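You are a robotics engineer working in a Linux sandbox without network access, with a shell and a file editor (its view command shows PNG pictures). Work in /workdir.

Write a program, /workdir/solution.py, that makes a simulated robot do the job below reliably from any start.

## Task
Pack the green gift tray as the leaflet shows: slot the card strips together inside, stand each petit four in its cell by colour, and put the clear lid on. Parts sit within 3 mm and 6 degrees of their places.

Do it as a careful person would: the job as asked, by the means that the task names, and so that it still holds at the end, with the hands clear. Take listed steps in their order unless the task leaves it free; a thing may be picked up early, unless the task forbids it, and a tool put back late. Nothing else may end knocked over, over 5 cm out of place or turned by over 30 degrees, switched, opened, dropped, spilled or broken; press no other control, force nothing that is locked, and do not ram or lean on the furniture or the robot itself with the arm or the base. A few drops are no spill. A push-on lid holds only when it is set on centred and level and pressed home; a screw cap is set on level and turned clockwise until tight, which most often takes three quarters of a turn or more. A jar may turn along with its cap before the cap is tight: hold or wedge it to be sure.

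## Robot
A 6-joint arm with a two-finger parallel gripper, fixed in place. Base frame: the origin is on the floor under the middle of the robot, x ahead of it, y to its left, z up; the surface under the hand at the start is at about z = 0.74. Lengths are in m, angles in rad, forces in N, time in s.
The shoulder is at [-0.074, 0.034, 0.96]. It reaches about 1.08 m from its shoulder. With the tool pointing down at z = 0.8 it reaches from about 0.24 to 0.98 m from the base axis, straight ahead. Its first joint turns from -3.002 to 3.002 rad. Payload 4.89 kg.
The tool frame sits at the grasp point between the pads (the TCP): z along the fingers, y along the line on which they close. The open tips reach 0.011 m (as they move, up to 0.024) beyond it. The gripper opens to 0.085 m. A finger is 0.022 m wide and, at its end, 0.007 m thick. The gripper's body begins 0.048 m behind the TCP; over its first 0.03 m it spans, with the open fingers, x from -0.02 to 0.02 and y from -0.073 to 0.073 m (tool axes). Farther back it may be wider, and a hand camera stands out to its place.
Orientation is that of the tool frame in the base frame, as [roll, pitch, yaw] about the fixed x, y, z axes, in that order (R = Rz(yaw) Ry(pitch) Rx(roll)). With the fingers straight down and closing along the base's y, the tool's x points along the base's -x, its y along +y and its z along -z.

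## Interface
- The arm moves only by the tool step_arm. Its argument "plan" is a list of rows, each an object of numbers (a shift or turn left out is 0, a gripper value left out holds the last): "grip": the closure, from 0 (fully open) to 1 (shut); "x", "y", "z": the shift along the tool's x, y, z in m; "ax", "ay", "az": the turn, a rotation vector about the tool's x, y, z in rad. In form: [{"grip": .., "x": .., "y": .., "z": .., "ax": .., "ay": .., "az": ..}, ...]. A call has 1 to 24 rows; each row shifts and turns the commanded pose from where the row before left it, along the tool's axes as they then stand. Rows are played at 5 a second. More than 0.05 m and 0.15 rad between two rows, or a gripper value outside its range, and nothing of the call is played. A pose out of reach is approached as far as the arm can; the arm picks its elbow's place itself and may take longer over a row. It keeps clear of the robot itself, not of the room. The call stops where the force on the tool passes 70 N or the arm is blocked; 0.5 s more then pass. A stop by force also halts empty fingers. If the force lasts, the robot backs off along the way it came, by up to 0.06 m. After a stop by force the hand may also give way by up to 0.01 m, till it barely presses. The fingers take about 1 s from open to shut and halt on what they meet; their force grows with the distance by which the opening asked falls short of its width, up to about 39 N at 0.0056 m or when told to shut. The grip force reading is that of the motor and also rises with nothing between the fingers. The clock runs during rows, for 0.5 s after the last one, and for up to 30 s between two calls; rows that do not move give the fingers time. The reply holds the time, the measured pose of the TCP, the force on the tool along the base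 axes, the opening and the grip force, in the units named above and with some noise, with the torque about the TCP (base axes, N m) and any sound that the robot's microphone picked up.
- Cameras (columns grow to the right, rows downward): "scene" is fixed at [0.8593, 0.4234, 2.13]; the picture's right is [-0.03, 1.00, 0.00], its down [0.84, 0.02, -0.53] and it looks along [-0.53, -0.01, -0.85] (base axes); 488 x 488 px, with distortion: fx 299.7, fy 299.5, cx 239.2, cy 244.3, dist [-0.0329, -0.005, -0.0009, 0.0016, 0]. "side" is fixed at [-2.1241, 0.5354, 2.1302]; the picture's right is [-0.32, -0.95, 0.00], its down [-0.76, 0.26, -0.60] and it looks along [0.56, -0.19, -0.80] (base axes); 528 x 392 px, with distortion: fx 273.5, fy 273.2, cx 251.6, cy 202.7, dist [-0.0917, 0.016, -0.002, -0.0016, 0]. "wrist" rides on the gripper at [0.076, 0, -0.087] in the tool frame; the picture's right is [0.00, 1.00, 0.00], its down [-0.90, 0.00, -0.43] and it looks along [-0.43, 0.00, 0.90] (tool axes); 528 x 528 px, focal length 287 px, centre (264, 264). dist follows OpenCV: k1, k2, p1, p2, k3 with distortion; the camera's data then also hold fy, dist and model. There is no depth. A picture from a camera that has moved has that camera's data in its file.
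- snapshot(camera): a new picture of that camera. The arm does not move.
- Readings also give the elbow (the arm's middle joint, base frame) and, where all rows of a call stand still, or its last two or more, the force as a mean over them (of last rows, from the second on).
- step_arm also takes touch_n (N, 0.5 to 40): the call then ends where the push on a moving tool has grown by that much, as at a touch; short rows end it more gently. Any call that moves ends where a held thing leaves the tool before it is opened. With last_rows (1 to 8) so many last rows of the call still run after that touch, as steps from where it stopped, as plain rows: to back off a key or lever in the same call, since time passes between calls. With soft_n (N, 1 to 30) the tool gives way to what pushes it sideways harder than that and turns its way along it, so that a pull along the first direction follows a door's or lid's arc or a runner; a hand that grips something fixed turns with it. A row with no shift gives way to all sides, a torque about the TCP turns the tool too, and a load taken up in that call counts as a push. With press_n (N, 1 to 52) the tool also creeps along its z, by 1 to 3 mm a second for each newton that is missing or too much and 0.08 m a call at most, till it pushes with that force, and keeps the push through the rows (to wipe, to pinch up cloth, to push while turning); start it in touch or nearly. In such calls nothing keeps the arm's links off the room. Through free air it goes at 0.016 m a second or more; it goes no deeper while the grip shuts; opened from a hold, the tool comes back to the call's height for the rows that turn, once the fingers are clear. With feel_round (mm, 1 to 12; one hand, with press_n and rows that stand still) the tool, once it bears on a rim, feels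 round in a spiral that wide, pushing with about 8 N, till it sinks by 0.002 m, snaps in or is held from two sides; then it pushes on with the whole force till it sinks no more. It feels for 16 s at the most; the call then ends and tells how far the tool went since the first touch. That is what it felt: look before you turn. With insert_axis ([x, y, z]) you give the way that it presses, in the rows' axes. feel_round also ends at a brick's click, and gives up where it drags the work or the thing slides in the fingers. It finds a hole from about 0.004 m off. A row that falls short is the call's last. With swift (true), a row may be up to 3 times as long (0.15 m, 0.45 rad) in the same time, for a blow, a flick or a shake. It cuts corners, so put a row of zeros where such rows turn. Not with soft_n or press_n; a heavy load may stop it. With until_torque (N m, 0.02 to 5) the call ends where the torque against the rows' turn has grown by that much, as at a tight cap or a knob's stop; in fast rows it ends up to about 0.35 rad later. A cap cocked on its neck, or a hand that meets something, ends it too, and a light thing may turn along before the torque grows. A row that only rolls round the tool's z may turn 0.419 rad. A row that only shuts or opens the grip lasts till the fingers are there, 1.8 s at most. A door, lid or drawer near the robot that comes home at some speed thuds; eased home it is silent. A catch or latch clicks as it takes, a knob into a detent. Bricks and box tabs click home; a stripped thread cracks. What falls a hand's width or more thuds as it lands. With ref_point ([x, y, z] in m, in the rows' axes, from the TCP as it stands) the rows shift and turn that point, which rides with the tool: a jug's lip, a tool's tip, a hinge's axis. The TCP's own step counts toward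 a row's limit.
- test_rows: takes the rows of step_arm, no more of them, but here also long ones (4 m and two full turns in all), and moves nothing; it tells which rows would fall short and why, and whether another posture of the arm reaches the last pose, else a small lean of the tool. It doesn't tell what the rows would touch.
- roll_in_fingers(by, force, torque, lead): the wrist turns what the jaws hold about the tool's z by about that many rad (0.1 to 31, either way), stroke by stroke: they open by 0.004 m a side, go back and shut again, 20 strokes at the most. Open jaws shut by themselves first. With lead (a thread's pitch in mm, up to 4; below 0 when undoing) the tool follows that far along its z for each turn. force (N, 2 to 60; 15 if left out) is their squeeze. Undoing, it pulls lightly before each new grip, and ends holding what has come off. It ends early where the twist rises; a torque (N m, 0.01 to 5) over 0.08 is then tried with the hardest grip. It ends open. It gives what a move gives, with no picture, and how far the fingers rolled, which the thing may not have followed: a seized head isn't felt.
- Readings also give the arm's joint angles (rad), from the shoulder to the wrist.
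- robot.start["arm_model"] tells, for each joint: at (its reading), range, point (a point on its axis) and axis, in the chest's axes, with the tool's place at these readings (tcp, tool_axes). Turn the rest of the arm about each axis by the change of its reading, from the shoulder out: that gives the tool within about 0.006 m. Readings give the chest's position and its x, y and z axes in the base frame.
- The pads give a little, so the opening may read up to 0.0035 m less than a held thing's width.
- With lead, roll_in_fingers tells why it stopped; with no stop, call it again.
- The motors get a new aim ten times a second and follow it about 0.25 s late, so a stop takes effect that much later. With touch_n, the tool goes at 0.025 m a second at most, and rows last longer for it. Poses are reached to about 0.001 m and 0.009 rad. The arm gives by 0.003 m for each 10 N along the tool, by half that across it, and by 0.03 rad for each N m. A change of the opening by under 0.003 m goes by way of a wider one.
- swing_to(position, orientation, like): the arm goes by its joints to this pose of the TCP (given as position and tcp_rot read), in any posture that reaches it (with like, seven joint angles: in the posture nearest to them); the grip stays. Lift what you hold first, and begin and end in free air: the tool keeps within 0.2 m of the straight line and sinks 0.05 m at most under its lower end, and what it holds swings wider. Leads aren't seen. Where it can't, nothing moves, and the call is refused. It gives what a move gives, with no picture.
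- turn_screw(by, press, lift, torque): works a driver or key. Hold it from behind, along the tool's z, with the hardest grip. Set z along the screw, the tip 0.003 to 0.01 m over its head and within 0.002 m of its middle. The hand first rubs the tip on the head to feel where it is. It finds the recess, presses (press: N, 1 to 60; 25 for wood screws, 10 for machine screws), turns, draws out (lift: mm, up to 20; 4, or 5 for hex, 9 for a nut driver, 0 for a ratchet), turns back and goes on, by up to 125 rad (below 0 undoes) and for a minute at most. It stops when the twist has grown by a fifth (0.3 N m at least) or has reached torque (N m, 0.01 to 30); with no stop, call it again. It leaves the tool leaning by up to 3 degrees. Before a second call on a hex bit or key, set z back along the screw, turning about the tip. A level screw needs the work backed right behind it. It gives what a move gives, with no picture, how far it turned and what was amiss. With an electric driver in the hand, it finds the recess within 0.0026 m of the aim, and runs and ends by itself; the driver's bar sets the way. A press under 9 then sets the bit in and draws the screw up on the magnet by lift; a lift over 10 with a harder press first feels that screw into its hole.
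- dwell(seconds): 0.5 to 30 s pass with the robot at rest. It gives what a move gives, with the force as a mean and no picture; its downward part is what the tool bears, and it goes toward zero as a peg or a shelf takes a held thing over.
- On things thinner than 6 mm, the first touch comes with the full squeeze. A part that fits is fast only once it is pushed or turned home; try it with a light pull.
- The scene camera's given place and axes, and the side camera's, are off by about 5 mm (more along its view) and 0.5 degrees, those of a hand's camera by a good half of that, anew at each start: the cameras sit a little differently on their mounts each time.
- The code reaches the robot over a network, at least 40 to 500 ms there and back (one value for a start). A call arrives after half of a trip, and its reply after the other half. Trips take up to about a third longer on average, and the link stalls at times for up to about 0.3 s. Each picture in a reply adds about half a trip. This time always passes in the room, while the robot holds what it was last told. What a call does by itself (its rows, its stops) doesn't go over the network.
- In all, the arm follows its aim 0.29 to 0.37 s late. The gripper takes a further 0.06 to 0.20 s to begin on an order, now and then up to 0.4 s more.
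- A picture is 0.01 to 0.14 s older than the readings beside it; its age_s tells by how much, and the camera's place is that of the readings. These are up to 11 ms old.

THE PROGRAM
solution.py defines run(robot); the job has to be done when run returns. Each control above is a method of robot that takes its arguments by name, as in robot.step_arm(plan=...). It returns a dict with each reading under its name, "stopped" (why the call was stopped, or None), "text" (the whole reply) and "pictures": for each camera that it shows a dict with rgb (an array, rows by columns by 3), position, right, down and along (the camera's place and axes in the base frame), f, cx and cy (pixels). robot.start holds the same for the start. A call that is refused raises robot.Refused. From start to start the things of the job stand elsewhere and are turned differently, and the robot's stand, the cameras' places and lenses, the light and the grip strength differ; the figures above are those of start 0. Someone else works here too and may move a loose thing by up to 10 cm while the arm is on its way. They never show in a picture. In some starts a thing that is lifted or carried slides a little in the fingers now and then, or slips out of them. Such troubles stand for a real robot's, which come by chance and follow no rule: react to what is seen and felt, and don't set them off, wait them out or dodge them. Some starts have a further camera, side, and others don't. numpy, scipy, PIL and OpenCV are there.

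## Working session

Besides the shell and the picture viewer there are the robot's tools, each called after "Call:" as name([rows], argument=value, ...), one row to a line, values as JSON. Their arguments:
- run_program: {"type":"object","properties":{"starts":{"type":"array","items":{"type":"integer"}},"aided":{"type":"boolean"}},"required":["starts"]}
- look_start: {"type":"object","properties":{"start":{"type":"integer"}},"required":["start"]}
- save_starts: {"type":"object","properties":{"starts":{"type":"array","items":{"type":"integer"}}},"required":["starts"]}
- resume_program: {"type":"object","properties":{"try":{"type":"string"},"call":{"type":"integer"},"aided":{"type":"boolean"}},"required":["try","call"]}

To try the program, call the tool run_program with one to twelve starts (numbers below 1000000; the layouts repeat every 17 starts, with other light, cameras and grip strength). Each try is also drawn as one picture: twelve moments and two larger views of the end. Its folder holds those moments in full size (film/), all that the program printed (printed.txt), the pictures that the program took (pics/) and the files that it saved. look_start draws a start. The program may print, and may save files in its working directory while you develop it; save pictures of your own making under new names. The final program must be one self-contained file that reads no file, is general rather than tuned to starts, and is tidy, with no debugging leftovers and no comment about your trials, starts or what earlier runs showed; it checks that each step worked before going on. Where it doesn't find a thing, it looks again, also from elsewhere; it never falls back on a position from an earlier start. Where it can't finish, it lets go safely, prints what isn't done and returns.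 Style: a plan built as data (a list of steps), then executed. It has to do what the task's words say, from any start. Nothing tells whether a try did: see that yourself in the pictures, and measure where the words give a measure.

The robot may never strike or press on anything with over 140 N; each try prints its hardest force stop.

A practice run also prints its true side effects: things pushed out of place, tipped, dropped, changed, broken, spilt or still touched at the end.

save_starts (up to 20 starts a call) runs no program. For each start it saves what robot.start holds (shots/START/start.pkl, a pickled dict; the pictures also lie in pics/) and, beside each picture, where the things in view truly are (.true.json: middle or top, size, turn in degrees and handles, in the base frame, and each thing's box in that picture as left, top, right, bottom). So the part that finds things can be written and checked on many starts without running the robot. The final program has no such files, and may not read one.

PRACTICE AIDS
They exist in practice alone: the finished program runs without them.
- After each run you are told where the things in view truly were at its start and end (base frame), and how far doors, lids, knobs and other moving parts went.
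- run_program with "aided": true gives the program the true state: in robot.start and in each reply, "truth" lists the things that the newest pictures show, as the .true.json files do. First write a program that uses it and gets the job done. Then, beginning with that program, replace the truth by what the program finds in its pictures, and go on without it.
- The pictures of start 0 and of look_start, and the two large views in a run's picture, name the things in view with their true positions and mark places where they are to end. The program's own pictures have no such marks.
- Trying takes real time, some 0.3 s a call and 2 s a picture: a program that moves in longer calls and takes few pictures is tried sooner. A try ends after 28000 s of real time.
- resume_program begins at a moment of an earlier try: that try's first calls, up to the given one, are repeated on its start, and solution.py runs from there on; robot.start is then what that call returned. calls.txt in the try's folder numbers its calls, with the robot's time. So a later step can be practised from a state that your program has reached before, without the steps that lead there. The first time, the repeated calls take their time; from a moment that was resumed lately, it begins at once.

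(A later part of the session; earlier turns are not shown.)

```bash
cd /workdir && sed -n 1,420p src/d_job.py
```

```text
# ---------------------------------------------------------------- the job

# Views of the tray for checking the camera: (ahead of its middle, height, quarter turns, pitch).
CALIBRATION_VIEWS = [(0.09, 0.82, -1, 0), (0, 0.91, -1, 0), (0, 1.05, 0, 0), (-0.1, 0.87, 0, -0.35),
                     (0.02, 0.88, 0, 0.35), (0, 0.91, 1, 0), (0.09, 0.82, 1, 0)]
STRIP_GRIP = {"long": (-0.054, 0, 0.0085), "short": (0.027, 0, 0.0085)}     # the TCP from a strip's place
# A strip is barely shorter than the tray is wide, so one lower corner goes in first and meets its wall:
# (that corner's distance ahead of its place, its height over the floor, how far it dips under the other).
STRIP_PATH = [(-0.003, 0.036, 0.009), (-0.003, 0.0153, 0.009), (0.001, 0.0153, 0.009),
              (0.002, 0.0153, 0), (0.0015, -0.003, 0)]
# The lid goes on in the same way, one long rim first.
LID_PATH = [(0.0025, 0.04, 0.012), (0.0025, 0.0145, 0.012), (-0.001, 0.0145, 0.012),
            (-0.001, 0.0145, 0), (-0.001, -0.006, 0)]
SPARE_SPOT = (0.0, -0.135)            # bare table beside the rack, in the rack's axes
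SHIFTS = sorted(product(np.arange(-4, 5) * 0.03, np.arange(-3, 4) * 0.011), key=np.linalg.norm)[1:]   # of a lying strip
BENCH_SPOTS = [(-0.05, -0.01), (0.03, -0.01), (0.11, -0.01)]                # on the empty rack


def strip_block(kind, strip):
    return Block(strip, (STRIP_LENGTH[kind] / 2, 0), STRIP_THICKNESS / 2)


def cake_block(cake):
    return Block(raised(cake, 0.002), (0, 0), CAKE_WIDTH / 2 + 0.0005)


class Workplace:
    """What is known of the table, how to look at it, and how to take hold of things."""

    def __init__(self, robot):
        self.arm = Arm(robot)
        self.table = self.tray = self.rack = self.lid = None
        self.racked = []              # (kind, place) of the strips that stand in the rack
        self.slotted = {}             # (kind, x) of the strips in the tray: how far each is twisted
        self.loose = []               # (colour, place) of the upright petits fours outside the tray
        self.cells = {}               # as read_cells gives them
        self.held = None              # the kind of thing in the hand, and the pose in that thing's axes
        self.lost = None              # the kind of thing that went astray, and about where

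    # ------------------------------------------------------------ what stands where

    def slot(self, kind, x):
        return within(self.tray, x, 0, GRID_TOP, 0 if kind == "long" else QUARTER)

    def standing_strips(self):
        slotted = [(kind, within(self.slot(kind, x), 0, 0, 0, twist)) for (kind, x), twist in self.slotted.items()]
        return [strip_block(*strip) for strip in self.racked + slotted]

    def standing_cakes(self):
        packed = [(found[0], within(self.tray, *cell + found[1], FLOOR + CAKE_HEIGHT))
                  for cell, found in self.cells.items() if found]
        return self.loose + packed

    def blocks(self, but=None):
        """Everything that the hand must keep clear of, but a petit four at a given place."""
        walls = [Block(within(self.tray, *side * way * (TRAY_HALF + 0.0015), WALL[:, 1].max()), TRAY_HALF * way[::-1], 0.0015)
                 for way in np.eye(2) for side in (-1, 1)]
        cakes = [cake_block(cake) for _, cake in self.standing_cakes() if but is None or apart(cake, but) > 0.015]
        room_wall = Block(within(self.table.place, 0, -self.table.half[1] - 1.03, 2), (2, 1), 0)
        return walls + cakes + self.standing_strips() + [
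            room_wall, leaflet_stand(self.table),
            Block(place_at(TABLE_MIDDLE, TABLE), (2, 2), 0), Block(raised(self.tray, FLOOR), TRAY_HALF + 0.009, 0),
            Block(raised(self.rack, RACK_HEIGHT), RACK_HALF, 0), Block(self.lid, LID_HALF, 0),
            Block(raised(self.lid, KNOT_HEIGHT), BOW_HALF, 0)]

    def on_rack(self, place):
        return box(*to_local(self.rack, place[:3])[:2], *RACK_HALF)

    def cell_of(self, place):
        x, y, _ = to_local(self.tray, place[:3])
        return next((cell for cell in CELLS if box(x - cell[0], y - cell[1], CELL / 2 + 0.001, CELL / 2 + 0.001)), None)

    # ------------------------------------------------------------ looking

    def look_from(self, pose, stride=0.04):
        self.arm.travel(pose, stride)
        return self.arm.look(self.table)

    def look_down(self, position, height):
        return self.look_from(place_at(position, height, self.arm.polar(position)[1]))

    def survey(self, lean=-0.1):
        """Look over the table from high up, for the rough places of everything."""
        arm, views = self.arm, []
        arm.rise(1.0, 0.04)
        if not self.held:
            arm.grip(FULL_OPENING)
        for bearing in np.radians([85, 50, 18]):
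            arm.travel(place_at(arm.pivot, 1.18, bearing, lean, ahead=0.5))
            views.append(arm.look(self.table))
        for name, find in (("tray", find_tray), ("rack", find_rack), ("lid", find_lid)):
            before = getattr(self, name)
            place = before if self.held and self.held[0] == name else find(views, TABLE_MIDDLE, 0.7)
            if place is None:
                if lean < -0.2:
                    raise Trouble(f"the {name} is nowhere to be seen")
                return self.survey(lean - 0.12)
            if name == "tray" and before is not None:
                place[3] = nearest_turn(place[3], before[3])
            setattr(self, name, place)
        self.table, self.loose = self.table or find_table(views, self.rack), []
        for view in views:
            self.note_cakes(view, TABLE_MIDDLE, 0.7, forget=0)
        log('survey', mm(self.tray), mm(self.rack), mm(self.lid), [(c, mm(p[:2])) for c, p in self.loose])  #DBG
        return views

    def note_cakes(self, view, centre, half, forget=0.03):
        """Take note of the upright petits fours round a position, and forget any that are gone from it."""
        self.loose = [(colour, cake) for colour, cake in self.loose if apart(cake, centre) > forget]
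        found = find_cakes(view, place_at(centre, TABLE + 0.002 + CAKE_HEIGHT), (half, half))
        found = [cake for cake in found if not self.on_rack(cake[1]) and self.cell_of(cake[1]) is None]
        if not self.racked and apart(centre, self.rack) < half + 0.15:
            found += find_cakes(view, raised(self.rack, RACK_HEIGHT + CAKE_HEIGHT), RACK_HALF)
        for colour, cake in found:
            self.loose = [other for other in self.loose if apart(other[1], cake) > 0.028] + [(colour, cake)]

    def look_at_tray(self, pose_for, stride=0.04):
        """A view from the pose that pose_for() gives for the tray's place, once that place is confirmed."""
        for attempt in range(4):
            view = self.look_from(pose_for(), stride)
            tray = fit_tray(view, self.tray)
            log('tray', None if tray is None else mm((tray - self.tray)[[0, 1, 3]]))  #DBG
            if tray is not None and apart(tray, self.tray) < 0.006 and abs(tray[3] - self.tray[3]) < 0.05:
                self.tray = tray
                return view
            if tray is None:
                view = self.look_from(place_at(self.tray, 1.0 + 0.03 * attempt, self.tray[3] + QUARTER), stride)
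                rough = find_tray([view], self.tray, 0.35)
                if rough is None:
                    self.survey()
                    continue
                rough[3] = nearest_turn(rough[3], self.tray[3])
                tray = fit_tray(view, rough)
                tray = rough if tray is None else tray
            self.tray = tray
        raise Trouble("the tray is not clearly seen")

    def inspect(self):
        """Look at what is in the tray."""
        view = self.look_at_tray(lambda: place_at(self.tray, 0.93, self.tray[3] + QUARTER))
        for kind, x in self.slotted:
            self.note_strip(view, kind, x)
        self.cells = read_cells(view, self.tray)
        log('inspect', mm(list(self.slotted.values())), {(round(c[0] / CELL + 2.5), int(c[1] > 0)): f and (f[0][0], mm(f[1])) for c, f in self.cells.items()})  #DBG
        return view

    def note_strip(self, view, kind, x):
        seen = fit_line(view, self.slot(kind, x), STRIP_LENGTH[kind] / 2, 0.014)
        log('  line', kind, None if seen is None else mm(relative(self.slot(kind, x), seen)[[1, 3]])) if (kind, x) not in self.slotted else 0  #DBG
        if seen is not None and apart(seen, self.slot(kind, x)) < 0.003:
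            self.slotted[kind, x] = relative(self.slot(kind, x), seen)[3]

    def look_at_rack(self):
        for _ in range(2):
            view = self.look_from(place_at(self.rack, 1.05, self.rack[3], ahead=0.02))
            rough = find_rack([view], self.rack, 0.35)
            rack = None if rough is None else fit_rack(view, rough)
            if rack is not None:
                self.rack, self.racked = rack, find_strips(view, rack)
                log('rack', mm(rack[[0, 1, 3]]), ''.join(k[0] for k, _ in self.racked))  #DBG
                return
            self.survey()
        raise Trouble("the rack is not clearly seen")

    def look_at_lid(self, near, tilt_spread=FIXED):
        """The lid's exact place, or None."""
        rough = find_lid([self.look_down(near, 1.0)], near, 0.3)
        if rough is None:
            self.survey()
            rough = self.lid
        views = [self.look_from(place_at(rough, height, rough[3], ahead=ahead))
                 for height, ahead in ((0.96, 0.06), (0.88, -0.01))]
        lid = fit_lid(views, rough, 0.02 if tilt_spread > FIXED else FIXED, 0.2, tilt_spread)
        log('lid', mm(rough), mm(lid))  #DBG
        if tilt_spread == FIXED:
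            self.lid = rough if lid is None else lid
        return lid

    def look_at_obstacles(self):
        """Bring the places of the lid and the tray up to date, before reaching in between them."""
        self.arm.grip(0.04)
        self.look_at_lid(self.lid)
        self.look_at_tray(lambda: place_at(self.tray, 0.93, self.tray[3] + QUARTER))

    def known_things(self, kind):
        return self.standing_strips() if kind in STRIP_LENGTH else [cake_block(c) for _, c in self.standing_cakes()]

    def best_fit(self, kinds, view_sets, centre, reach, ruled_out=()):
        fits = [(kind, *fit_fallen(views, kind, self.known_things(kind) + list(ruled_out), centre, reach))
                for views in view_sets for kind in kinds]
        kind, place, score = max(fits, key=lambda fit: fit[2])
        log('fit', len(view_sets[0]), kind, mm(place[:3]), np.degrees(place[3:]).round().tolist(), 'up', axes_of(place)[:, 2].round(2).tolist(), score)  #DBG
        return (kind, place) if score > (0.025 if kind in STRIP_LENGTH else 0.05) else None

    def look_round(self, spot, height):
        bearing = self.arm.polar(spot)[1]
        return [self.look_from(place_at(spot, height, bearing + turn, ahead=-0.02)) for turn in (2.1, 0, -2.1)]

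    def sightings(self, kinds, near):
        """Spots where a fallen thing may be: those seen round a given one, then those seen anywhere."""
        ruled_out = []
        for look, centre, reach, count in ((lambda: [self.look_round(near, 0.95)], near, 0.17, 2),
                                           (lambda: [[view] for view in self.survey()], TABLE_MIDDLE, 0.65, 5)):
            view_sets = look()
            for _ in range(count):
                found = self.best_fit(kinds, view_sets, centre, reach, ruled_out)
                if found is None:
                    break
                yield found[1]
                ruled_out.append(Block(place_at(found[1], found[1][2] + 0.013), (0, 0), 0.04))

    def find_fallen(self, kinds, near, is_there=False):
        """The kind and exact place of a fallen thing, confirmed from three sides."""
        self.arm.grip(FULL_OPENING)
        height, reach = (0.93, 0.12) if "long" in kinds else (0.85, 0.04)
        for spot in chain([near] * is_there, self.sightings(kinds, near)):
            for _ in range(2):
                found = self.best_fit(kinds, [self.look_round(spot, height)], spot, reach)
                if found is None:
                    break
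                if apart(found[1], spot) < 0.7 * reach:
                    return found
                spot = found[1]
        raise Trouble("what has fallen is nowhere to be seen")

    # ------------------------------------------------------------ taking and letting go

    def take(self, kind, thing, grip):
        """Come down along the fingers onto a thing, grip it, check the grip and lift."""
        arm, beyond = self.arm, 0.003 * grip.lands
        way = [*grip.by_way_of, within(grip.pose, 0, 0, -beyond)]
        arm.grip(grip.opening)
        arm.travel(within(way[0], 0, 0, 0.028))
        left = arm.feel(way, 2.5, 0.002 if grip.lands or grip.by_way_of else 0.004)
        log('take', kind, mm(grip.pose), grip.opening, 'left', mm(left))  #DBG
        if left > 0.002 + 2 * beyond:
            raise Trouble("the fingers met something on the way down")
        if grip.lands:
            arm.move(raised(arm.aim, -0.001))
        self.shut(kind, thing, grip)
        arm.move(raised(arm.aim, 0.02), 0.005)

    def shut(self, kind, thing, grip):
        arm = self.arm
        arm.grip(0)
        if not max(grip.width - 0.006, 0.001) < arm.opening < min(grip.width + 0.006, 2.2 * grip.width):
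            arm.grip(grip.opening)
            raise Trouble(f"the fingers did not get the {kind} one")
        self.held = kind, relative(squared(relative(arm.pose, thing)), np.zeros(6))

    def holding_at(self, place):
        """The pose that brings the held thing to a place."""
        return within(place, *self.held[1])

    def held_place(self, pose):
        return within(pose, *relative(self.held[1], np.zeros(6)))

    def check_hold(self):
        if self.arm.opening < 0.001:
            raise Trouble("the held thing has slipped out")

    def set_down(self, pose, leeway=0.008):
        """Carry the held thing to a pose and lower it till it stands."""
        self.arm.travel(raised(pose, 0.02), 0.03)
        left = self.arm.feel([raised(pose, -leeway)], 2)
        log('set_down', mm(left - leeway))  #DBG
        self.check_hold()

    def let_go(self, margin=0.01):
        self.check_hold()
        self.arm.grip(self.arm.opening + margin)
        self.held = None
        self.arm.move(raised(self.arm.aim, 0.04), 0.01)


class Job(Workplace):
    """The steps that pack the tray, each with its test, and the ways to put right what went wrong."""

    calibrated = closed = False
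    lid_home = None

    # ------------------------------------------------------------ getting ready

    def is_calibrated(self):
        return self.calibrated

    def calibrate(self):
        """Find everything, then how the camera sits on its mount from views all round the tray."""
        self.survey()
        self.look_at_tray(lambda: place_at(self.tray, 1.05, self.tray[3] + QUARTER))
        views = [self.look_from(place_at(self.tray, height, self.tray[3] + QUARTER * (1 + turn), pitch, ahead))
                 for ahead, height, turn, pitch in CALIBRATION_VIEWS]
        mount, tray, worst = fit_mount(views, self.tray)
        log('mount', mm(mount), mm(tray), worst)  #DBG
        if worst > 0.8:
            raise Trouble("the views of the tray do not agree")
        self.arm.mount, self.tray, self.calibrated = mount, tray, True

    def tidy(self):
        """After a trouble: free the hand, and see to whatever has gone astray."""
        arm = self.arm
        if self.held and arm.opening < 0.001:
            self.lost, self.held = (self.held[0], self.held_place(arm.aim)), None
        arm.rise(TRAVEL_HEIGHT)
        if self.held:
            kind = self.held[0]
            (self.put_lid_back if kind == "lid" else self.lay_strip_aside if kind in STRIP_LENGTH else self.bench_cake)()
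        if self.lost and self.lost[0] not in STRIP_LENGTH:
            (kind, near), self.lost = self.lost, None
            self.retrieve_lid(near) if kind == "lid" else self.retrieve_cake(kind, near)

    # ------------------------------------------------------------ the strips

    def is_slotted(self, kind, x):
        return abs(self.slotted.get((kind, x), np.inf)) < 0.06

    def slot_strip(self, kind, x):
        if (kind, x) in self.slotted:
            return self.straighten(kind, x)
        self.take_strip(kind)
        short_of = self.lower_strip(kind, x)
        for _ in range(2):
            if short_of > 0.008:
                self.regrip_strip()
                short_of = self.lower_strip(kind, x)
        if short_of > 0.008:
            raise Trouble("the strip does not go in")
        self.let_go()
        self.lost = kind, self.slot(kind, x)
        if abs(short_of) > 0.002:
            self.press_home(kind, x)
        self.note_strip(self.inspect(), kind, x)
        if (kind, x) not in self.slotted:
            raise Trouble("the strip is not seen in its place")
        self.lost = None

    def strip_grip(self, kind, strip):
        return Grip(within(strip, *STRIP_GRIP[kind]), 0.014, STRIP_THICKNESS)

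    def take_strip(self, kind):
        """Take a strip that has gone astray, else the nearest one in the rack."""
        self.look_at_rack()
        strips = [place for other, place in self.racked if other == kind]
        wanted = sum(other == kind and (other, x) not in self.slotted for other, x in STRIPS)
        if len(strips) < wanted and self.pick_up_strip(kind, self.lost[1] if self.lost else self.rack):
            return
        if not strips:
            raise Trouble("there is no room to grip the fallen strip")
        strip = min(strips, key=lambda place: self.arm.polar(place)[0])
        view = self.look_from(raised(self.strip_grip(kind, strip).pose, 0.08))
        piece = STRIP_GRIP[kind][0] - STRIP_GRIP["short"][0]
        seen = fit_line(view, within(strip, piece), STRIP_LENGTH["short"] / 2, 0.01)
        seen = None if seen is None else fit_end(view, within(seen, -piece), kind)
        if seen is None:
            raise Trouble("the strip is not where it was")
        self.take(kind, seen, self.strip_grip(kind, seen))
        self.racked = [other for other in self.racked if other[1] is not strip]

    def lower_strip(self, kind, x):
        """Lower the held strip into its place, one end first; tells how far short of the floor it stopped."""
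        arm = self.arm
        view = self.look_at_tray(lambda: raised(self.holding_at(self.slot(kind, x)), 0.075), 0.03)
        self.check_hold()
        seen = fit_end(view, self.held_place(view.pose), kind)
        if seen is None:
            return np.inf
        self.held = kind, relative(seen, view.pose)
        end = STRIP_LENGTH[kind] / 2
        corners = [within(self.slot(kind, x), end + ahead, 0, height - STRIP_HEIGHT, 0, dip / (2 * end))
                   for ahead, height, dip in STRIP_PATH]
        poses = [self.holding_at(within(corner, -end, 0, STRIP_HEIGHT)) for corner in corners]
        arm.move(poses[0], 0.02)
        short_of = arm.feel(poses[1:], 5) + STRIP_PATH[-1][1]
        log('short_of', mm(short_of))  #DBG
        return short_of

    def press_home(self, kind, x):
        """Push a strip down with the shut fingers, and feel that it is down."""
        self.arm.grip(0)
        pose = raised(self.slot(kind, x), tip_reach(0))
        self.arm.move(raised(pose, 0.016), 0.01)
        high = self.arm.feel([raised(pose, -0.004)], 5) - 0.004
        log('press_home', mm(high))  #DBG
        if abs(high) > 0.0025:
            raise Trouble("the strip does not go home")

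    def straighten(self, kind, x):
        """Turn a twisted strip square by shutting the fingers on its end, just over the wall."""
        end = STRIP_LENGTH[kind] / 2
        opening = 2 * abs(self.slotted[kind, x]) * end + 0.01
        pose = within(self.slot(kind, x), -end - 0.004, 0, tip_reach(0) - 0.004)
        self.arm.grip(opening)
        self.arm.travel(raised(pose, 0.02))
        if not self.arm.feel([pose], 2):
            self.arm.grip(0)
            self.arm.grip(0.008)
        self.inspect()

    def regrip_strip(self):
        """Stand the held strip on the table, loosen the fingers, and grip it anew in the usual way."""
        arm, kind = self.arm, self.held[0]
        self.set_down(self.holding_at(within(self.rack, *SPARE_SPOT, STRIP_HEIGHT)), 0.012)
        strip = self.held_place(arm.aim)
        strip = place_at(strip, TABLE + STRIP_HEIGHT, strip[3])
        arm.grip(0.007)
        self.held, self.lost = None, (kind, strip)
        grip = self.strip_grip(kind, strip)
        arm.move(grip.pose, 0.006)
        self.shut(kind, strip, grip)

    def lay_strip_aside(self):
        """Lay the held strip flat on the table beside the rack."""
        kind, spot = self.held[0], within(self.rack, *SPARE_SPOT)
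        pose = self.held[1]
        self.set_down(within(spot, pose[0], 0, tip_reach(0) + 0.012, 0, 0, -0.3), 0.012)
        self.let_go(0.04)
        self.lost = kind, spot
```

```bash
cd /workdir && sed -n 420,760p src/d_job.py
```

```text
    def strip_grips(self, kind, strip, blocks):
        """The best pinch of a fallen strip's faces and the best grip across its height, each None without room."""
        return (best_grip(face_grips(kind, strip, self.arm.polar(strip)[1]), blocks),
                best_grip(edge_grips(kind, face_up(strip, blocks)), blocks))

    def pick_up_strip(self, kind, strip):
        """Get a fallen strip into the hand by its upper edge; tells whether there was room for that."""
        pinch = across = None
        for round_ in range(7):
            self.lost = kind, strip
            if not (pinch or across):
                self.look_at_obstacles()
            _, strip = self.find_fallen([kind], strip, is_there=round_ > 0)
            blocks, upright = self.blocks(), axes_of(strip)[2, 2] > 0
            pinch, across = self.strip_grips(kind, strip, blocks)
            if pinch and (upright or not across):
                turn = nearest_turn(0, relative(strip, pinch.pose)[3])
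                self.take(kind, within(strip, 0, 0, STRIP_HEIGHT / 2, turn), pinch)
                if upright:
                    self.regrip_strip()
                    return True
                self.lay_strip_aside()
                strip = self.lost[1]
            elif across:
                self.take(kind, face_up(strip, blocks), across)
                strip = self.lean_strip_on_rack()
            else:
                strip = self.shift_strip(kind, strip, blocks)
                if strip is None:
                    return False
        raise Trouble("the fallen strip does not stand up")

    def lean_strip_on_rack(self):
        """Let the strip, held across its height, tip over the rack's side so that it leans there with one end free."""
        kind = self.held[0]
        along = STRIP_LENGTH[kind] / 2 - RACK_HALF[0] - (0.033 if kind == "short" else 0.045)
        strip = within(self.rack, along, -RACK_HALF[1] - 0.004, RACK_HEIGHT, 0, 0, 0.35)
        self.set_down(self.holding_at(strip))
        self.arm.move(raised(self.arm.aim, 0.001))
        self.let_go(0.005)
        return strip

    def shift_strip(self, kind, strip, blocks):
        """Slide a fallen strip with the shut fingers to where it can be gripped; gives that place or None."""
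        arm, flat = self.arm, face_up(strip, blocks)
        least = min(strip_clearance(kind, flat, blocks), 0) - 0.001
        for x, y in SHIFTS:
            shift = np.r_[axes_of(place_at(flat, 0, flat[3])) @ (x, y, 0), 0, 0, 0]
            holds = [hold for hold in sliding_holds(kind, flat, x, y, blocks)
                     if all(room(hold._replace(pose=hold.pose + part * shift), blocks) > 0.001
                            for part in np.linspace(0, 1, 7))]
            if (holds and covers(self.table, flat + shift, -0.02) and strip_clearance(kind, flat + shift, blocks) > least
                    and any(self.strip_grips(kind, strip + shift, blocks))):
                pose = holds[0].pose
                arm.grip(0)
                arm.travel(raised(pose, 0.03))
                if arm.feel([raised(pose, -0.008 * holds[0].merit)], 2):
                    arm.wipe(shift, 3)
                else:
                    arm.feel([arm.aim + shift], 3)
                arm.move(raised(arm.aim, 0.03))
                return strip + shift
        return None

    # ------------------------------------------------------------ the petits fours

    def is_filled(self, cell):
        found = self.cells.get(cell)
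        return bool(found) and found[0] == CELLS[cell] and np.hypot(*found[1]) < 0.002

    def fill_cell(self, cell):
        colour, middle = CELLS[cell], within(self.tray, *cell, FLOOR + CAKE_HEIGHT)
        if cell not in self.cells:
            self.take_cake(colour, self.choose_cake(colour))
            self.lower_cake(cell)
        elif self.cells[cell] and self.cells[cell][0] == colour:
            self.take_cake(colour, within(middle, *self.cells[cell][1]))
            self.lower_cake(cell)
        else:
            del self.cells[cell]
            self.right_cake(CAKE_COLOURS, middle)
        self.inspect()

    def spare_cakes(self, colour):
        """The upright petits fours of a colour that are not in a cell of that colour, those in the tray first."""
        cakes = [cake for other, cake in self.standing_cakes() if other == colour != CELLS.get(self.cell_of(cake))]
        return sorted(cakes, key=lambda cake: (self.cell_of(cake) is None, self.arm.polar(cake)[0]))

    def choose_cake(self, colour):
        if not self.spare_cakes(colour):
            self.survey()
        if not self.spare_cakes(colour):
            self.right_cake([colour], self.tray)
        return self.spare_cakes(colour)[0]

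    def take_cake(self, colour, cake):
        arm, cell = self.arm, self.cell_of(cake)
        arm.grip(0.046)
        bearing = arm.polar(cake)[1]
        views = [self.look_from(place_at(cake, 0.9, bearing, ahead=0.02))]
        if cell is None:
            self.note_cakes(views[0], cake, 0.16)
            cake = min((c for other, c in self.loose if other == colour), key=lambda c: apart(c, cake), default=None)
            if cake is None or apart(cake, views[0].pose) > 0.12:
                raise Trouble("the petit four is not where it was")
        views.append(self.look_from(place_at(cake, 0.83, bearing, ahead=-0.01)))
        seen = fit_ring(views, colour, place_at(cake, cake[2]), 0.005)
        log('ring', colour, None if seen is None else mm(seen[:3]), fit_ring.last)  #DBG
        if seen is None:
            self.loose = [other for other in self.loose if other[1] is not cake]
            self.lost = colour, cake
            raise Trouble("the petit four is not clearly seen")
        if cell is not None:
            seen[2] = TABLE + FLOOR + CAKE_HEIGHT
        grip = self.cake_grip(raised(seen, -CAKE_HEIGHT / 2))
        self.take(colour, place_at(seen, seen[2], grip.pose[3]), grip)
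        self.loose = [other for other in self.loose if apart(other[1], seen) > 0.02]
        self.cells.pop(cell, None)

    def cake_grip(self, middle):
        arm = self.arm
        if self.cell_of(middle) and middle[2] < TABLE + FLOOR + CAKE_WIDTH / 2 + 0.003:
            return cell_grip(self.tray, middle)
        grips = [grip._replace(pose=arm.leaning_out(grip.pose, tip_reach(grip.width)))
                 for grip in cake_grips(middle[:3], axes_of(middle)[:, 2], arm.polar(middle)[1])]
        grip = best_grip(grips, self.blocks(but=middle))
        if grip is None:
            raise Trouble("there is no room to grip the petit four")
        return grip

    def lower_cake(self, cell):
        """Bring the held petit four down into a cell as far as the fingers can go, and let it go."""
        arm, colour = self.arm, self.held[0]

        def goal(x=cell[0]):
            return self.holding_at(within(self.tray, x, cell[1], FLOOR + CAKE_HEIGHT, QUARTER))

        view = self.look_at_tray(lambda: raised(goal(np.clip(cell[0], -0.07, 0.07)), 0.08), 0.03)
        self.check_hold()
        expected = self.held_place(view.pose)
        found = [cake for other, cake in find_cakes(view, expected, (0.028, 0.028)) if other == colour]
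        seen = fit_ring([view], colour, found[0] if found else expected, 0.003, 0.15)
        log('in hand', len(found), None if seen is None else mm(relative(expected, seen)), fit_ring.last)  #DBG
        if seen is not None:
            if abs(relative(expected, seen)[4]) < 0.1:
                seen = fit_ring([view], colour, within(expected, *to_local(expected, seen[:3])), 0.002)
            log('  level', None if seen is None else mm(relative(expected, seen)), fit_ring.last)  #DBG
            if seen is not None:
                self.held = colour, relative(seen, view.pose)
        pose = goal()
        tips = to_base(pose, hand_points(CAKE_WIDTH))[:, 2].min()
        pose = raised(pose, max(TABLE + GRID_TOP + 0.001 - tips, 0))
        arm.move(raised(goal(), STRIP_HEIGHT + 0.006), 0.02, [raised(goal(), 0.06)])
        left = arm.feel([pose], 2, 0.003)
        log('lower', mm(left), 'drop', mm(pose[2] - goal()[2]))  #DBG
        if left > 0.005:
            raise Trouble("the petit four met something on the way down")
        self.let_go(0.008)

    def retrieve_cake(self, colour, near):
        """Find a petit four that has gone astray, and have it stand upright."""
        self.inspect()
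        self.note_cakes(self.look_down(near, 0.98), near, 0.25, forget=0.1)
        if sum(other == colour for other, _ in self.standing_cakes()) < list(CELLS.values()).count(colour):
            self.right_cake([colour], near)
            self.inspect()

    def right_cake(self, colours, near):
        """Take a fallen petit four to the empty rack and turn it there till it stands upright."""
        self.look_at_obstacles()
        self.look_at_rack()
        for round_ in range(6):
            colour, middle = self.find_fallen(colours, near, is_there=round_ > 0)
            axis, colours = axes_of(middle)[:, 2], [colour]
            ahead = self.rack[3] + QUARTER
            on_bench = self.on_rack(middle) and abs(to_local(self.rack, middle[:3])[1]) < 0.05
            if on_bench and axis[2] > 0.9:
                self.loose.append((colour, place_at(middle, TABLE + RACK_HEIGHT + CAKE_HEIGHT)))
                return
            if on_bench and (axis[2] < -0.9 or np.cos(heading(axis) - ahead) > 0.8):
                near = self.turn_cake(colour, middle, ahead if axis[2] < -0.9 else heading(axis))
            else:
                self.take(colour, within(middle, 0, 0, CAKE_HEIGHT / 2), self.cake_grip(middle))
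                near = self.bench_cake()
        raise Trouble("the petit four does not stand up")

    def bench_cake(self):
        """Put the held petit four on the empty rack, its top toward the tray's side if it lies."""
        arm, colour = self.arm, self.held[0]
        spots = [within(self.rack, *spot, RACK_HEIGHT + CAKE_HEIGHT / 2) for spot in BENCH_SPOTS]
        spot = max(spots, key=lambda s: min([0.06] + [apart(s, cake) for _, cake in self.loose]))
        axis = axes_of(self.held_place(arm.aim))[:, 2]
        yaw = self.rack[3] + (0 if abs(axis[2]) > 0.95 else nearest_turn(QUARTER + arm.aim[3] - heading(axis), 0, 2 * np.pi))
        pose = place_at((0, 0), 0, yaw, arm.aim[4])
        pose[:3] = spot[:3] - within(self.held_place(pose), 0, 0, -CAKE_HEIGHT / 2)[:3]
        self.set_down(pose)
        self.let_go()
        if axis[2] > 0.95:
            self.loose.append((colour, raised(spot, CAKE_HEIGHT / 2)))
        return spot

    def turn_cake(self, colour, middle, yaw):
        """Grip a petit four with the hand leaning one way and set it down leaning the other."""
        middle = place_at(middle, TABLE + RACK_HEIGHT + CAKE_WIDTH / 2)
        start, end = (within(place_at(middle, middle[2], yaw, pitch), 0, 0, tip_reach(CAKE_WIDTH) - 0.005)
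                      for pitch in (0.96, -0.44))
        self.take(colour, within(start, 0, 0, -0.004), Grip(start, 0.046, CAKE_WIDTH))
        self.arm.move(raised(end, 0.02), 0.01)
        self.set_down(end)
        self.let_go()
        return middle

    # ------------------------------------------------------------ the lid

    def is_closed(self):
        return self.closed

    def take_lid(self, near, tilt_spread=FIXED):
        self.arm.grip(0.04)
        lid = self.look_at_lid(near, tilt_spread)
        if lid is None:
            raise Trouble("the lid is not clearly seen")
        self.take("lid", lid, Grip(within(lid, 0, 0, tip_reach(KNOT_WIDTH) + 0.0026), 0.038, KNOT_WIDTH))
        self.arm.rise(0.88)

    def seat(self):
        return place_at(self.tray, TABLE + FLOOR + LID_HEIGHT, self.tray[3])

    def close_lid(self):
        self.take_lid(self.lid)
        if self.lower_lid() > 0.005:
            raise Trouble("the lid does not go on")
        self.arm.feel([raised(self.arm.aim, -0.008)], 18, 0.001)
        self.let_go(0.016)
        self.lost = "lid", self.seat()
        views = [self.look_from(place_at(self.tray, height, self.tray[3], ahead=ahead))
                 for height, ahead in ((0.88, -0.02), (0.96, 0.06))]
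        lid, tray = fit_lid(views, self.seat(), 0.005, 0.2, 0.05), fit_tray(views[0], self.tray)
        self.tray = self.tray if tray is None else tray
        log('lid end', None if lid is None else mm(relative(self.seat(), lid)))  #DBG
        if lid is None or (np.abs(relative(self.seat(), lid)) > [0.003, 0.003, 0.002, 0.03, 1, 0.04]).any():
            raise Trouble("the lid does not sit right")
        self.lost, self.closed = None, True

    def lower_lid(self):
        """Lower the held lid onto the tray, one long rim first; tells how far short of its seat it stopped."""
        view = self.look_at_tray(lambda: within(self.holding_at(self.seat()), -0.03, 0, 0.075), 0.03)
        self.check_hold()
        seen = fit_lid([view], self.held_place(view.pose), 0.002, FIXED)
        log('lid in hand', None if seen is None else mm(relative(self.held_place(view.pose), seen)))  #DBG
        if seen is None:
            return np.inf
        self.held = "lid", relative(seen, view.pose)
        side = LID_HALF[1]
        rims = [within(self.seat(), 0, side + ahead, height - LID_HEIGHT, 0, 0, -dip / (2 * side))
                for ahead, height, dip in LID_PATH]
        poses = [self.holding_at(within(rim, 0, -side, LID_HEIGHT)) for rim in rims]
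        self.arm.move(poses[0], 0.02)
        short_of = self.arm.feel(poses[1:], 6) + LID_PATH[-1][1]
        log('lid short_of', mm(short_of))  #DBG
        return short_of

    def put_lid_back(self):
        self.arm.rise(0.88)
        self.arm.travel(raised(self.holding_at(self.lid), 0.075), 0.03)
        self.set_down(self.holding_at(self.lid))
        self.let_go(0.016)
        self.inspect()

    def retrieve_lid(self, near):
        self.lost = "lid", near
        self.take_lid(near, tilt_spread=0.2)
        self.lost = None
        self.put_lid_back()


# ---------------------------------------------------------------- the plan

Step = namedtuple("Step", "what is_done do arguments")
MOST_TRIES = 10


def make_plan():
    """The steps in the leaflet's order."""
    plan = [Step("find the parts and check the camera", Job.is_calibrated, Job.calibrate, ())]
    plan += [Step(f"slot in the {kind} strip at {1000 * x:.0f} mm", Job.is_slotted, Job.slot_strip, (kind, x))
             for kind, x in STRIPS]
    plan += [Step(f"stand a {colour} petit four at ({1000 * cell[0]:.0f}, {1000 * cell[1]:.0f}) mm",
                  Job.is_filled, Job.fill_cell, (cell,))
             for colour in CAKE_COLOURS for cell in CELLS if CELLS[cell] == colour]
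    return plan + [Step("put the lid on", Job.is_closed, Job.close_lid, ())]


def run(robot):
    """Keep doing the plan's first open step, tidying up after any trouble, till none is open."""
    robot = Recorder(robot)  #DBG
    job, plan = Job(robot), make_plan()  #FINAL
    job, plan = new_job(robot), make_plan()  #DBG
    globals().get('PRELUDE', id)(job)  #DBG
    tries = dict.fromkeys(plan, 0)
    troubled = False
    while True:
        open_steps = [step for step in plan if not step.is_done(job, *step.arguments)]
        if not open_steps or tries[open_steps[0]] >= MOST_TRIES:
            break
        if globals().get('STOP', lambda j: 0)(job): break  #DBG
        step = open_steps[0]
        keep(job)  #DBG
        try:
            if troubled:
                log('==== tidy')  #DBG
                job.tidy()
                troubled = False
            else:
                log('====', step.what)  #DBG
                tries[step] += 1
                step.do(job, *step.arguments)
        except (Trouble, robot.Refused) as trouble:
            log('TROUBLE', trouble)  #DBG
            tries[step] += troubled
            troubled = True
        except Exception:  #DBG
            import traceback; log('CRASH', traceback.format_exc()); print(traceback.format_exc()); break  #DBG
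    if open_steps:
        job.arm.grip(job.arm.opening + 0.01)
        if "STOP" not in globals() or not STOP(job):  #DBG
         print("Not done:", "; ".join(step.what for step in open_steps)[:100])  #DBG
        print("Not done:", "; ".join(step.what for step in open_steps))  #FINAL
    job.arm.rise(1.0, 0.04)
    print('tries', {s.what[:40]: n for s, n in tries.items() if n > 1})  #DBG
```

```bash
cd /workdir && cat dev/t_d.py dev/x_cfg.py dev/x_chaos.py dev/x_one.py src/z_dev.py; sed -n 1,110p src/a_core.py
```

```text
__name__='x'
exec(open('dev/t_pinch.py').read())
class FakeArm:
    def __init__(s,a): s.polar=a.polar; s.aim=np.zeros(6)
    def __getattr__(s,n):
        def f(*a):
            if n=='travel': print('   travel',mm(a[0]))
            if n=='wipe' or n=='feel': print('  ',n,mm(a[0]))
            return 0
        return f
def case(run,call,kind,p,tray=None):
    job=state(run,call); job.arm=FakeArm(job.arm); B=job.blocks()
    strip=np.r_[np.array(p[:3])/1e3,np.radians(p[3:])]; t=time.time()
    pinch,across=job.strip_grips(kind,strip,B)
    print(run,call,'in tray',mm(relative(job.tray,strip)[:3]),'pinch',pinch and (mm(relative(strip,pinch.pose)),mm(pinch.opening),mm(room(pinch,B))),'across',across and (mm(relative(strip,across.pose)[:3]),mm(room(across,B))),round(time.time()-t,1))
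    if not (pinch or across): t=time.time(); g=job.shift_strip(kind,strip,B); print('   goal',None if g is None else mm(relative(place_at(strip,strip[2],strip[3]),g)[:2]),round(time.time()-t,1))
case('035_start12',150,'short',[382.4,295.2,740.3,41,-2,-92])
case('035_start12',150,'short',[400.6, 309.9, 742.7,-136,3,90])
case('035_start14',128,'short',[559.5,438.7,752.6,35,-1,-20])
case('035_start16',440,'short',[618.9,373.7,753.3,44,-1,-25])
case('035_start11',222,'short',[540.1,166.0,747.5,57,0,-60])
case('035_start13',168,'long',[684.0,156.2,748.5,50,0,-57])
case('035_start13',60,'long',[637.6,368.9,769.4,13,-10,-95])
case('035_start13',60,'long',[686.9,148.7,743.3,-130,1,80])
case('034_start8',312,'short',[610.8,367.4,744.4,46,1,-75])
job=state('035_start16',440); B=job.blocks(); strip=np.r_[.6189,.3737,.7533,np.radians([44,-1,-25])]; flat=face_up(strip,B)
print(mm(relative(job.tray,job.rack)),mm(relative(job.rack,strip)))
for x in (-.06,-.03,.03,.06):
  shift = np.r_[axes_of(place_at(flat, 0, flat[3])) @ (x, 0, 0), 0, 0, 0]
  print(x,[mm(min(room(h._replace(pose=h.pose+p*shift),B) for p in np.linspace(0,1,7))) for h in sliding_holds('short',flat,x,0,B)],mm(strip_clearance('short',flat+shift,B)),max(mm(room(g,B)) for g in face_grips('short',strip+shift,0.5)))
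CHAOS = {'long': 1, 'short': 1}
MOST_TRIES = 4
def STOP(job): return len(job.slotted) >= 6 and all(job.is_slotted(*s) for s in STRIPS)
SEED = 2


CHAOS = globals().get('CHAOS', {'long': 1, 'short': 1, 'brown': 1, 'pink': 1, 'green': 1, 'lid': 1})
SEED = globals().get('SEED', 0)


def PRELUDE(job):
    rec = job.arm.robot
    rng = np.random.default_rng(SEED + int(abs(rec.start['pictures']['wrist']['rgb'].sum()) % 1000))
    plain = Recorder.__getattr__(rec, 'step_arm')
    S = {'left': None, 'done': set()}
    def step_arm(plan, **o):
        key = (len(job.slotted), sum(job.is_filled(c) for c in CELLS))
        moving = any(abs(r.get(k, 0)) > 1e-5 for r in plan for k in 'xyz')
        if not job.held: S['left'] = None
        elif key not in S['done']:
            S['done'].add(key)
            if rng.random() < CHAOS.get(job.held[0], 0): S['left'] = int(rng.integers(7, 31))
        if S['left'] is not None and moving:
            if S['left'] < len(plan):
                k, S['left'] = S['left'], None
                rows = [dict(r) for r in plan[:k + 3]]
                rows[k]['grip'] = float(1 - (job.arm.opening + 0.012) / FULL_OPENING)
                log('CHAOS drop', job.held[0], 'row', k, 'of', len(plan))
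                r = plain(plan=rows, **o)
                if r['position'][2] < 0.83:
                    plain(plan=[{'z': -0.02}, {'z': -0.02}])
                r = plain(plan=[{'grip': 1.0}, {'z': 0.0}, {'z': 0.0}])
                r['stopped'] = 'stopped: the held thing left the tool'
                return r
            S['left'] -= len(plan)
        return plain(plan=plan, **o)
    rec.step_arm = step_arm
MOST_TRIES = 3
_N = []
def STOP(job):
    _N.append(len(job.slotted) + sum(job.is_filled(c) for c in CELLS))
    return _N[-1] > _N[0]


def mm(v):
    return None if v is None else np.round(np.asarray(v, float) * 1000, 1).tolist()


def log(*a):
    with open('log.txt', 'a') as f:
        print(*a, file=f)


class Recorder:
    def __init__(s, robot):
        s.r, s.start, s.n, s.Refused = robot, robot.start, 0, robot.Refused
        import pickle
        pickle.dump({k: v for k, v in robot.start.items() if k != 'pictures'}, open('start.pkl', 'wb'))

    def __getattr__(s, name):
        def call(**k):
            s.n += 1
            r = getattr(s.r, name)(**k)
            if name == 'snapshot':
                log('  #%d pic' % s.n)
                if 'truth' in r:
                    import pickle
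                    with open('truth.pkl', 'ab') as f:
                        pickle.dump((s.n, r['truth']), f)
            elif 'position' in r:
                extra = r['text'].split('\n')
                extra = [l for l in extra if not any(l.startswith(x) for x in ('clock', 'position', 'tcp_rot', 'force', 'torque', 'gripper_width', 'grasp_force', 'joint angles', 'elbow', 'chest', 'joints allow'))]
                o = {a: b for a, b in k.items() if a != 'plan'}
                log('  #%d t%.1f n%d' % (s.n, r['clock'], len(k.get('plan', []))), o or '', mm(r['position']), r['tcp_rot'], 'F', r['force'], 'T', r['torque'], 'w', r['gripper_width'], r['grasp_force'], ' '.join(extra)[:200])
            return r
        return call


def keep(job):
    import pickle
    def plain(v):
        return tuple(v) if isinstance(v, Block) else v
    with open('states.pkl', 'ab') as f:
        pickle.dump((job.arm.robot.n, {k: plain(v) for k, v in vars(job).items() if k != 'arm'}, {k: v for k, v in vars(job.arm).items() if k not in ('robot', 'reading')}), f)


def new_job(robot):
    if 'RESUME' not in globals():
        return Job(robot)
    import pickle, base64
    n, j, a = pickle.loads(base64.b64decode(RESUME))
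    job, arm = Job.__new__(Job), Arm.__new__(Arm)
    vars(job).update(j); vars(arm).update(a); job.arm, arm.robot, robot.n = arm, robot, n
    job.table = job.table and Block(*job.table)
    arm.reading = robot.step_arm(plan=[{"z": 0.0}])
    if job.held: job.tidy()
    log('mount', mm(arm.mount), mm(job.tray), 0); log('offset', mm(arm.offset))
    return job
"""Pack the gift tray as the leaflet shows: card strips, petits fours by colour, lid.

A "place" is an array [x, y, z, yaw, pitch, roll]. A "pose" is the place of the TCP, with x the way
the camera looks and z toward the wrist. Lengths are in m, angles in rad.
"""
from collections import namedtuple
from functools import cached_property, lru_cache
from itertools import chain, product

import cv2
import numpy as np
from scipy.ndimage import gaussian_filter1d, map_coordinates
from scipy.spatial.transform import Rotation

TABLE = 0.74
TABLE_MIDDLE = np.array([0.35, 0.35])
QUARTER = np.pi / 2
UP = np.array([0.0, 0.0, 1.0])
FIXED = 1e-6                          # the spread of a value that a fit must leave alone

# The hand: the tool's axes in a pose's axes; the camera's place and its right, down and along
# axes (columns) in the tool's.
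TOOL_AXES = np.diag([-1.0, 1.0, -1.0])
CAMERA_AT = np.array([0.0763, 0.0, -0.0866])
CAMERA_AXES = np.array([[0.0, -0.9025, -0.4307], [1.0, 0.0, 0.0], [0.0, -0.4307, 0.9025]])
FULL_OPENING = 0.085
TRAVEL_HEIGHT = 0.85

# The arm: the shoulder's distance from the first joint's axis and its height, how far the wrist
# may be from it, and how far the wrist is behind the TCP.
SHOULDER = (0.095, 0.96)
WRIST_REACH = 0.805
WRIST_BACK = 0.242
GIVE = 0.0003                         # along the fingers, for each newton

# The tray: half its inner length and width, and the outline of a wall's cross-section
# as (distance from the inner face, height over the table).
TRAY_HALF = np.array([0.144, 0.048])
WALL = np.array([[0.0, 4.3], [0.0, 23.8], [1.0, 23.8], [2.9, 21.0], [2.9, 4.3]]) / 1000
FLOOR = 0.004
CELL = 0.048

# A strip's place is the middle of its upper edge.
STRIP_LENGTH = {"long": 0.287, "short": 0.095}
STRIP_HEIGHT = 0.026
STRIP_THICKNESS = 0.002
RACK_HALF = np.array([0.156, 0.086])
RACK_HEIGHT = 0.014
GROOVES = {"long": [(0.0, -0.063)], "short": list(product((-0.07, 0.07), (-0.019, 0.021, 0.061)))}
RACKED_HEIGHT = 0.032                 # a racked strip's upper edge over the table

# A petit four's place is the middle of the ring piped on its top.
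CAKE_COLOURS = ("brown", "pink", "green")
CAKE_WIDTH = 0.032
CAKE_HEIGHT = 0.031
RING_RADIUS = 0.00945

# The lid's place is the middle of the ribbon across its top.
LID_HALF = np.array([0.151, 0.055])
LID_HEIGHT = 0.0434
RIBBON_HALF = (0.009, 0.0533)
BOW_HALF = (0.042, 0.012)
KNOT_WIDTH, KNOT_HEIGHT = 0.022, 0.019

# The leaflet: the strips' places in the tray, and each cell's colour by its middle.
GRID_TOP = FLOOR + STRIP_HEIGHT
STRIPS = [("long", 0.0)] + [("short", k * CELL) for k in range(-2, 3)]
ROWS = {0.02425: ("green", "pink", "brown", "green", "pink", "brown"),
        -0.02425: ("brown", "pink", "green", "brown", "pink", "green")}
CELLS = {((k - 2.5) * CELL, y): colour for y, row in ROWS.items() for k, colour in enumerate(row)}


# An upright, rounded box; its place is on its top.
Block = namedtuple("Block", "place half radius")


class Trouble(Exception):
    """A step did not work out."""


# ---------------------------------------------------------------- geometry

def heading(vector):
    return np.arctan2(vector[1], vector[0])


def nearest_turn(angle, to, period=np.pi):
    """The angle that equals `angle` up to whole periods and is closest to `to`."""
    return to + (angle - to + period / 2) % period - period / 2


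def apart(a, b):
    return float(np.hypot(a[0] - b[0], a[1] - b[1]))


def place_at(position, height, yaw=0.0, pitch=0.0, ahead=0.0):
    """A place at a height over a position, or `ahead` of it along the yaw."""
    return np.array([position[0] + ahead * np.cos(yaw), position[1] + ahead * np.sin(yaw),
                     height, yaw, pitch, 0.0])


def place_of(position, axes):
    return np.r_[position, Rotation.from_matrix(axes).as_euler("ZYX")]


def raised(place, by):
    return place + np.array([0, 0, by, 0, 0, 0])


def axes_of(place):
```

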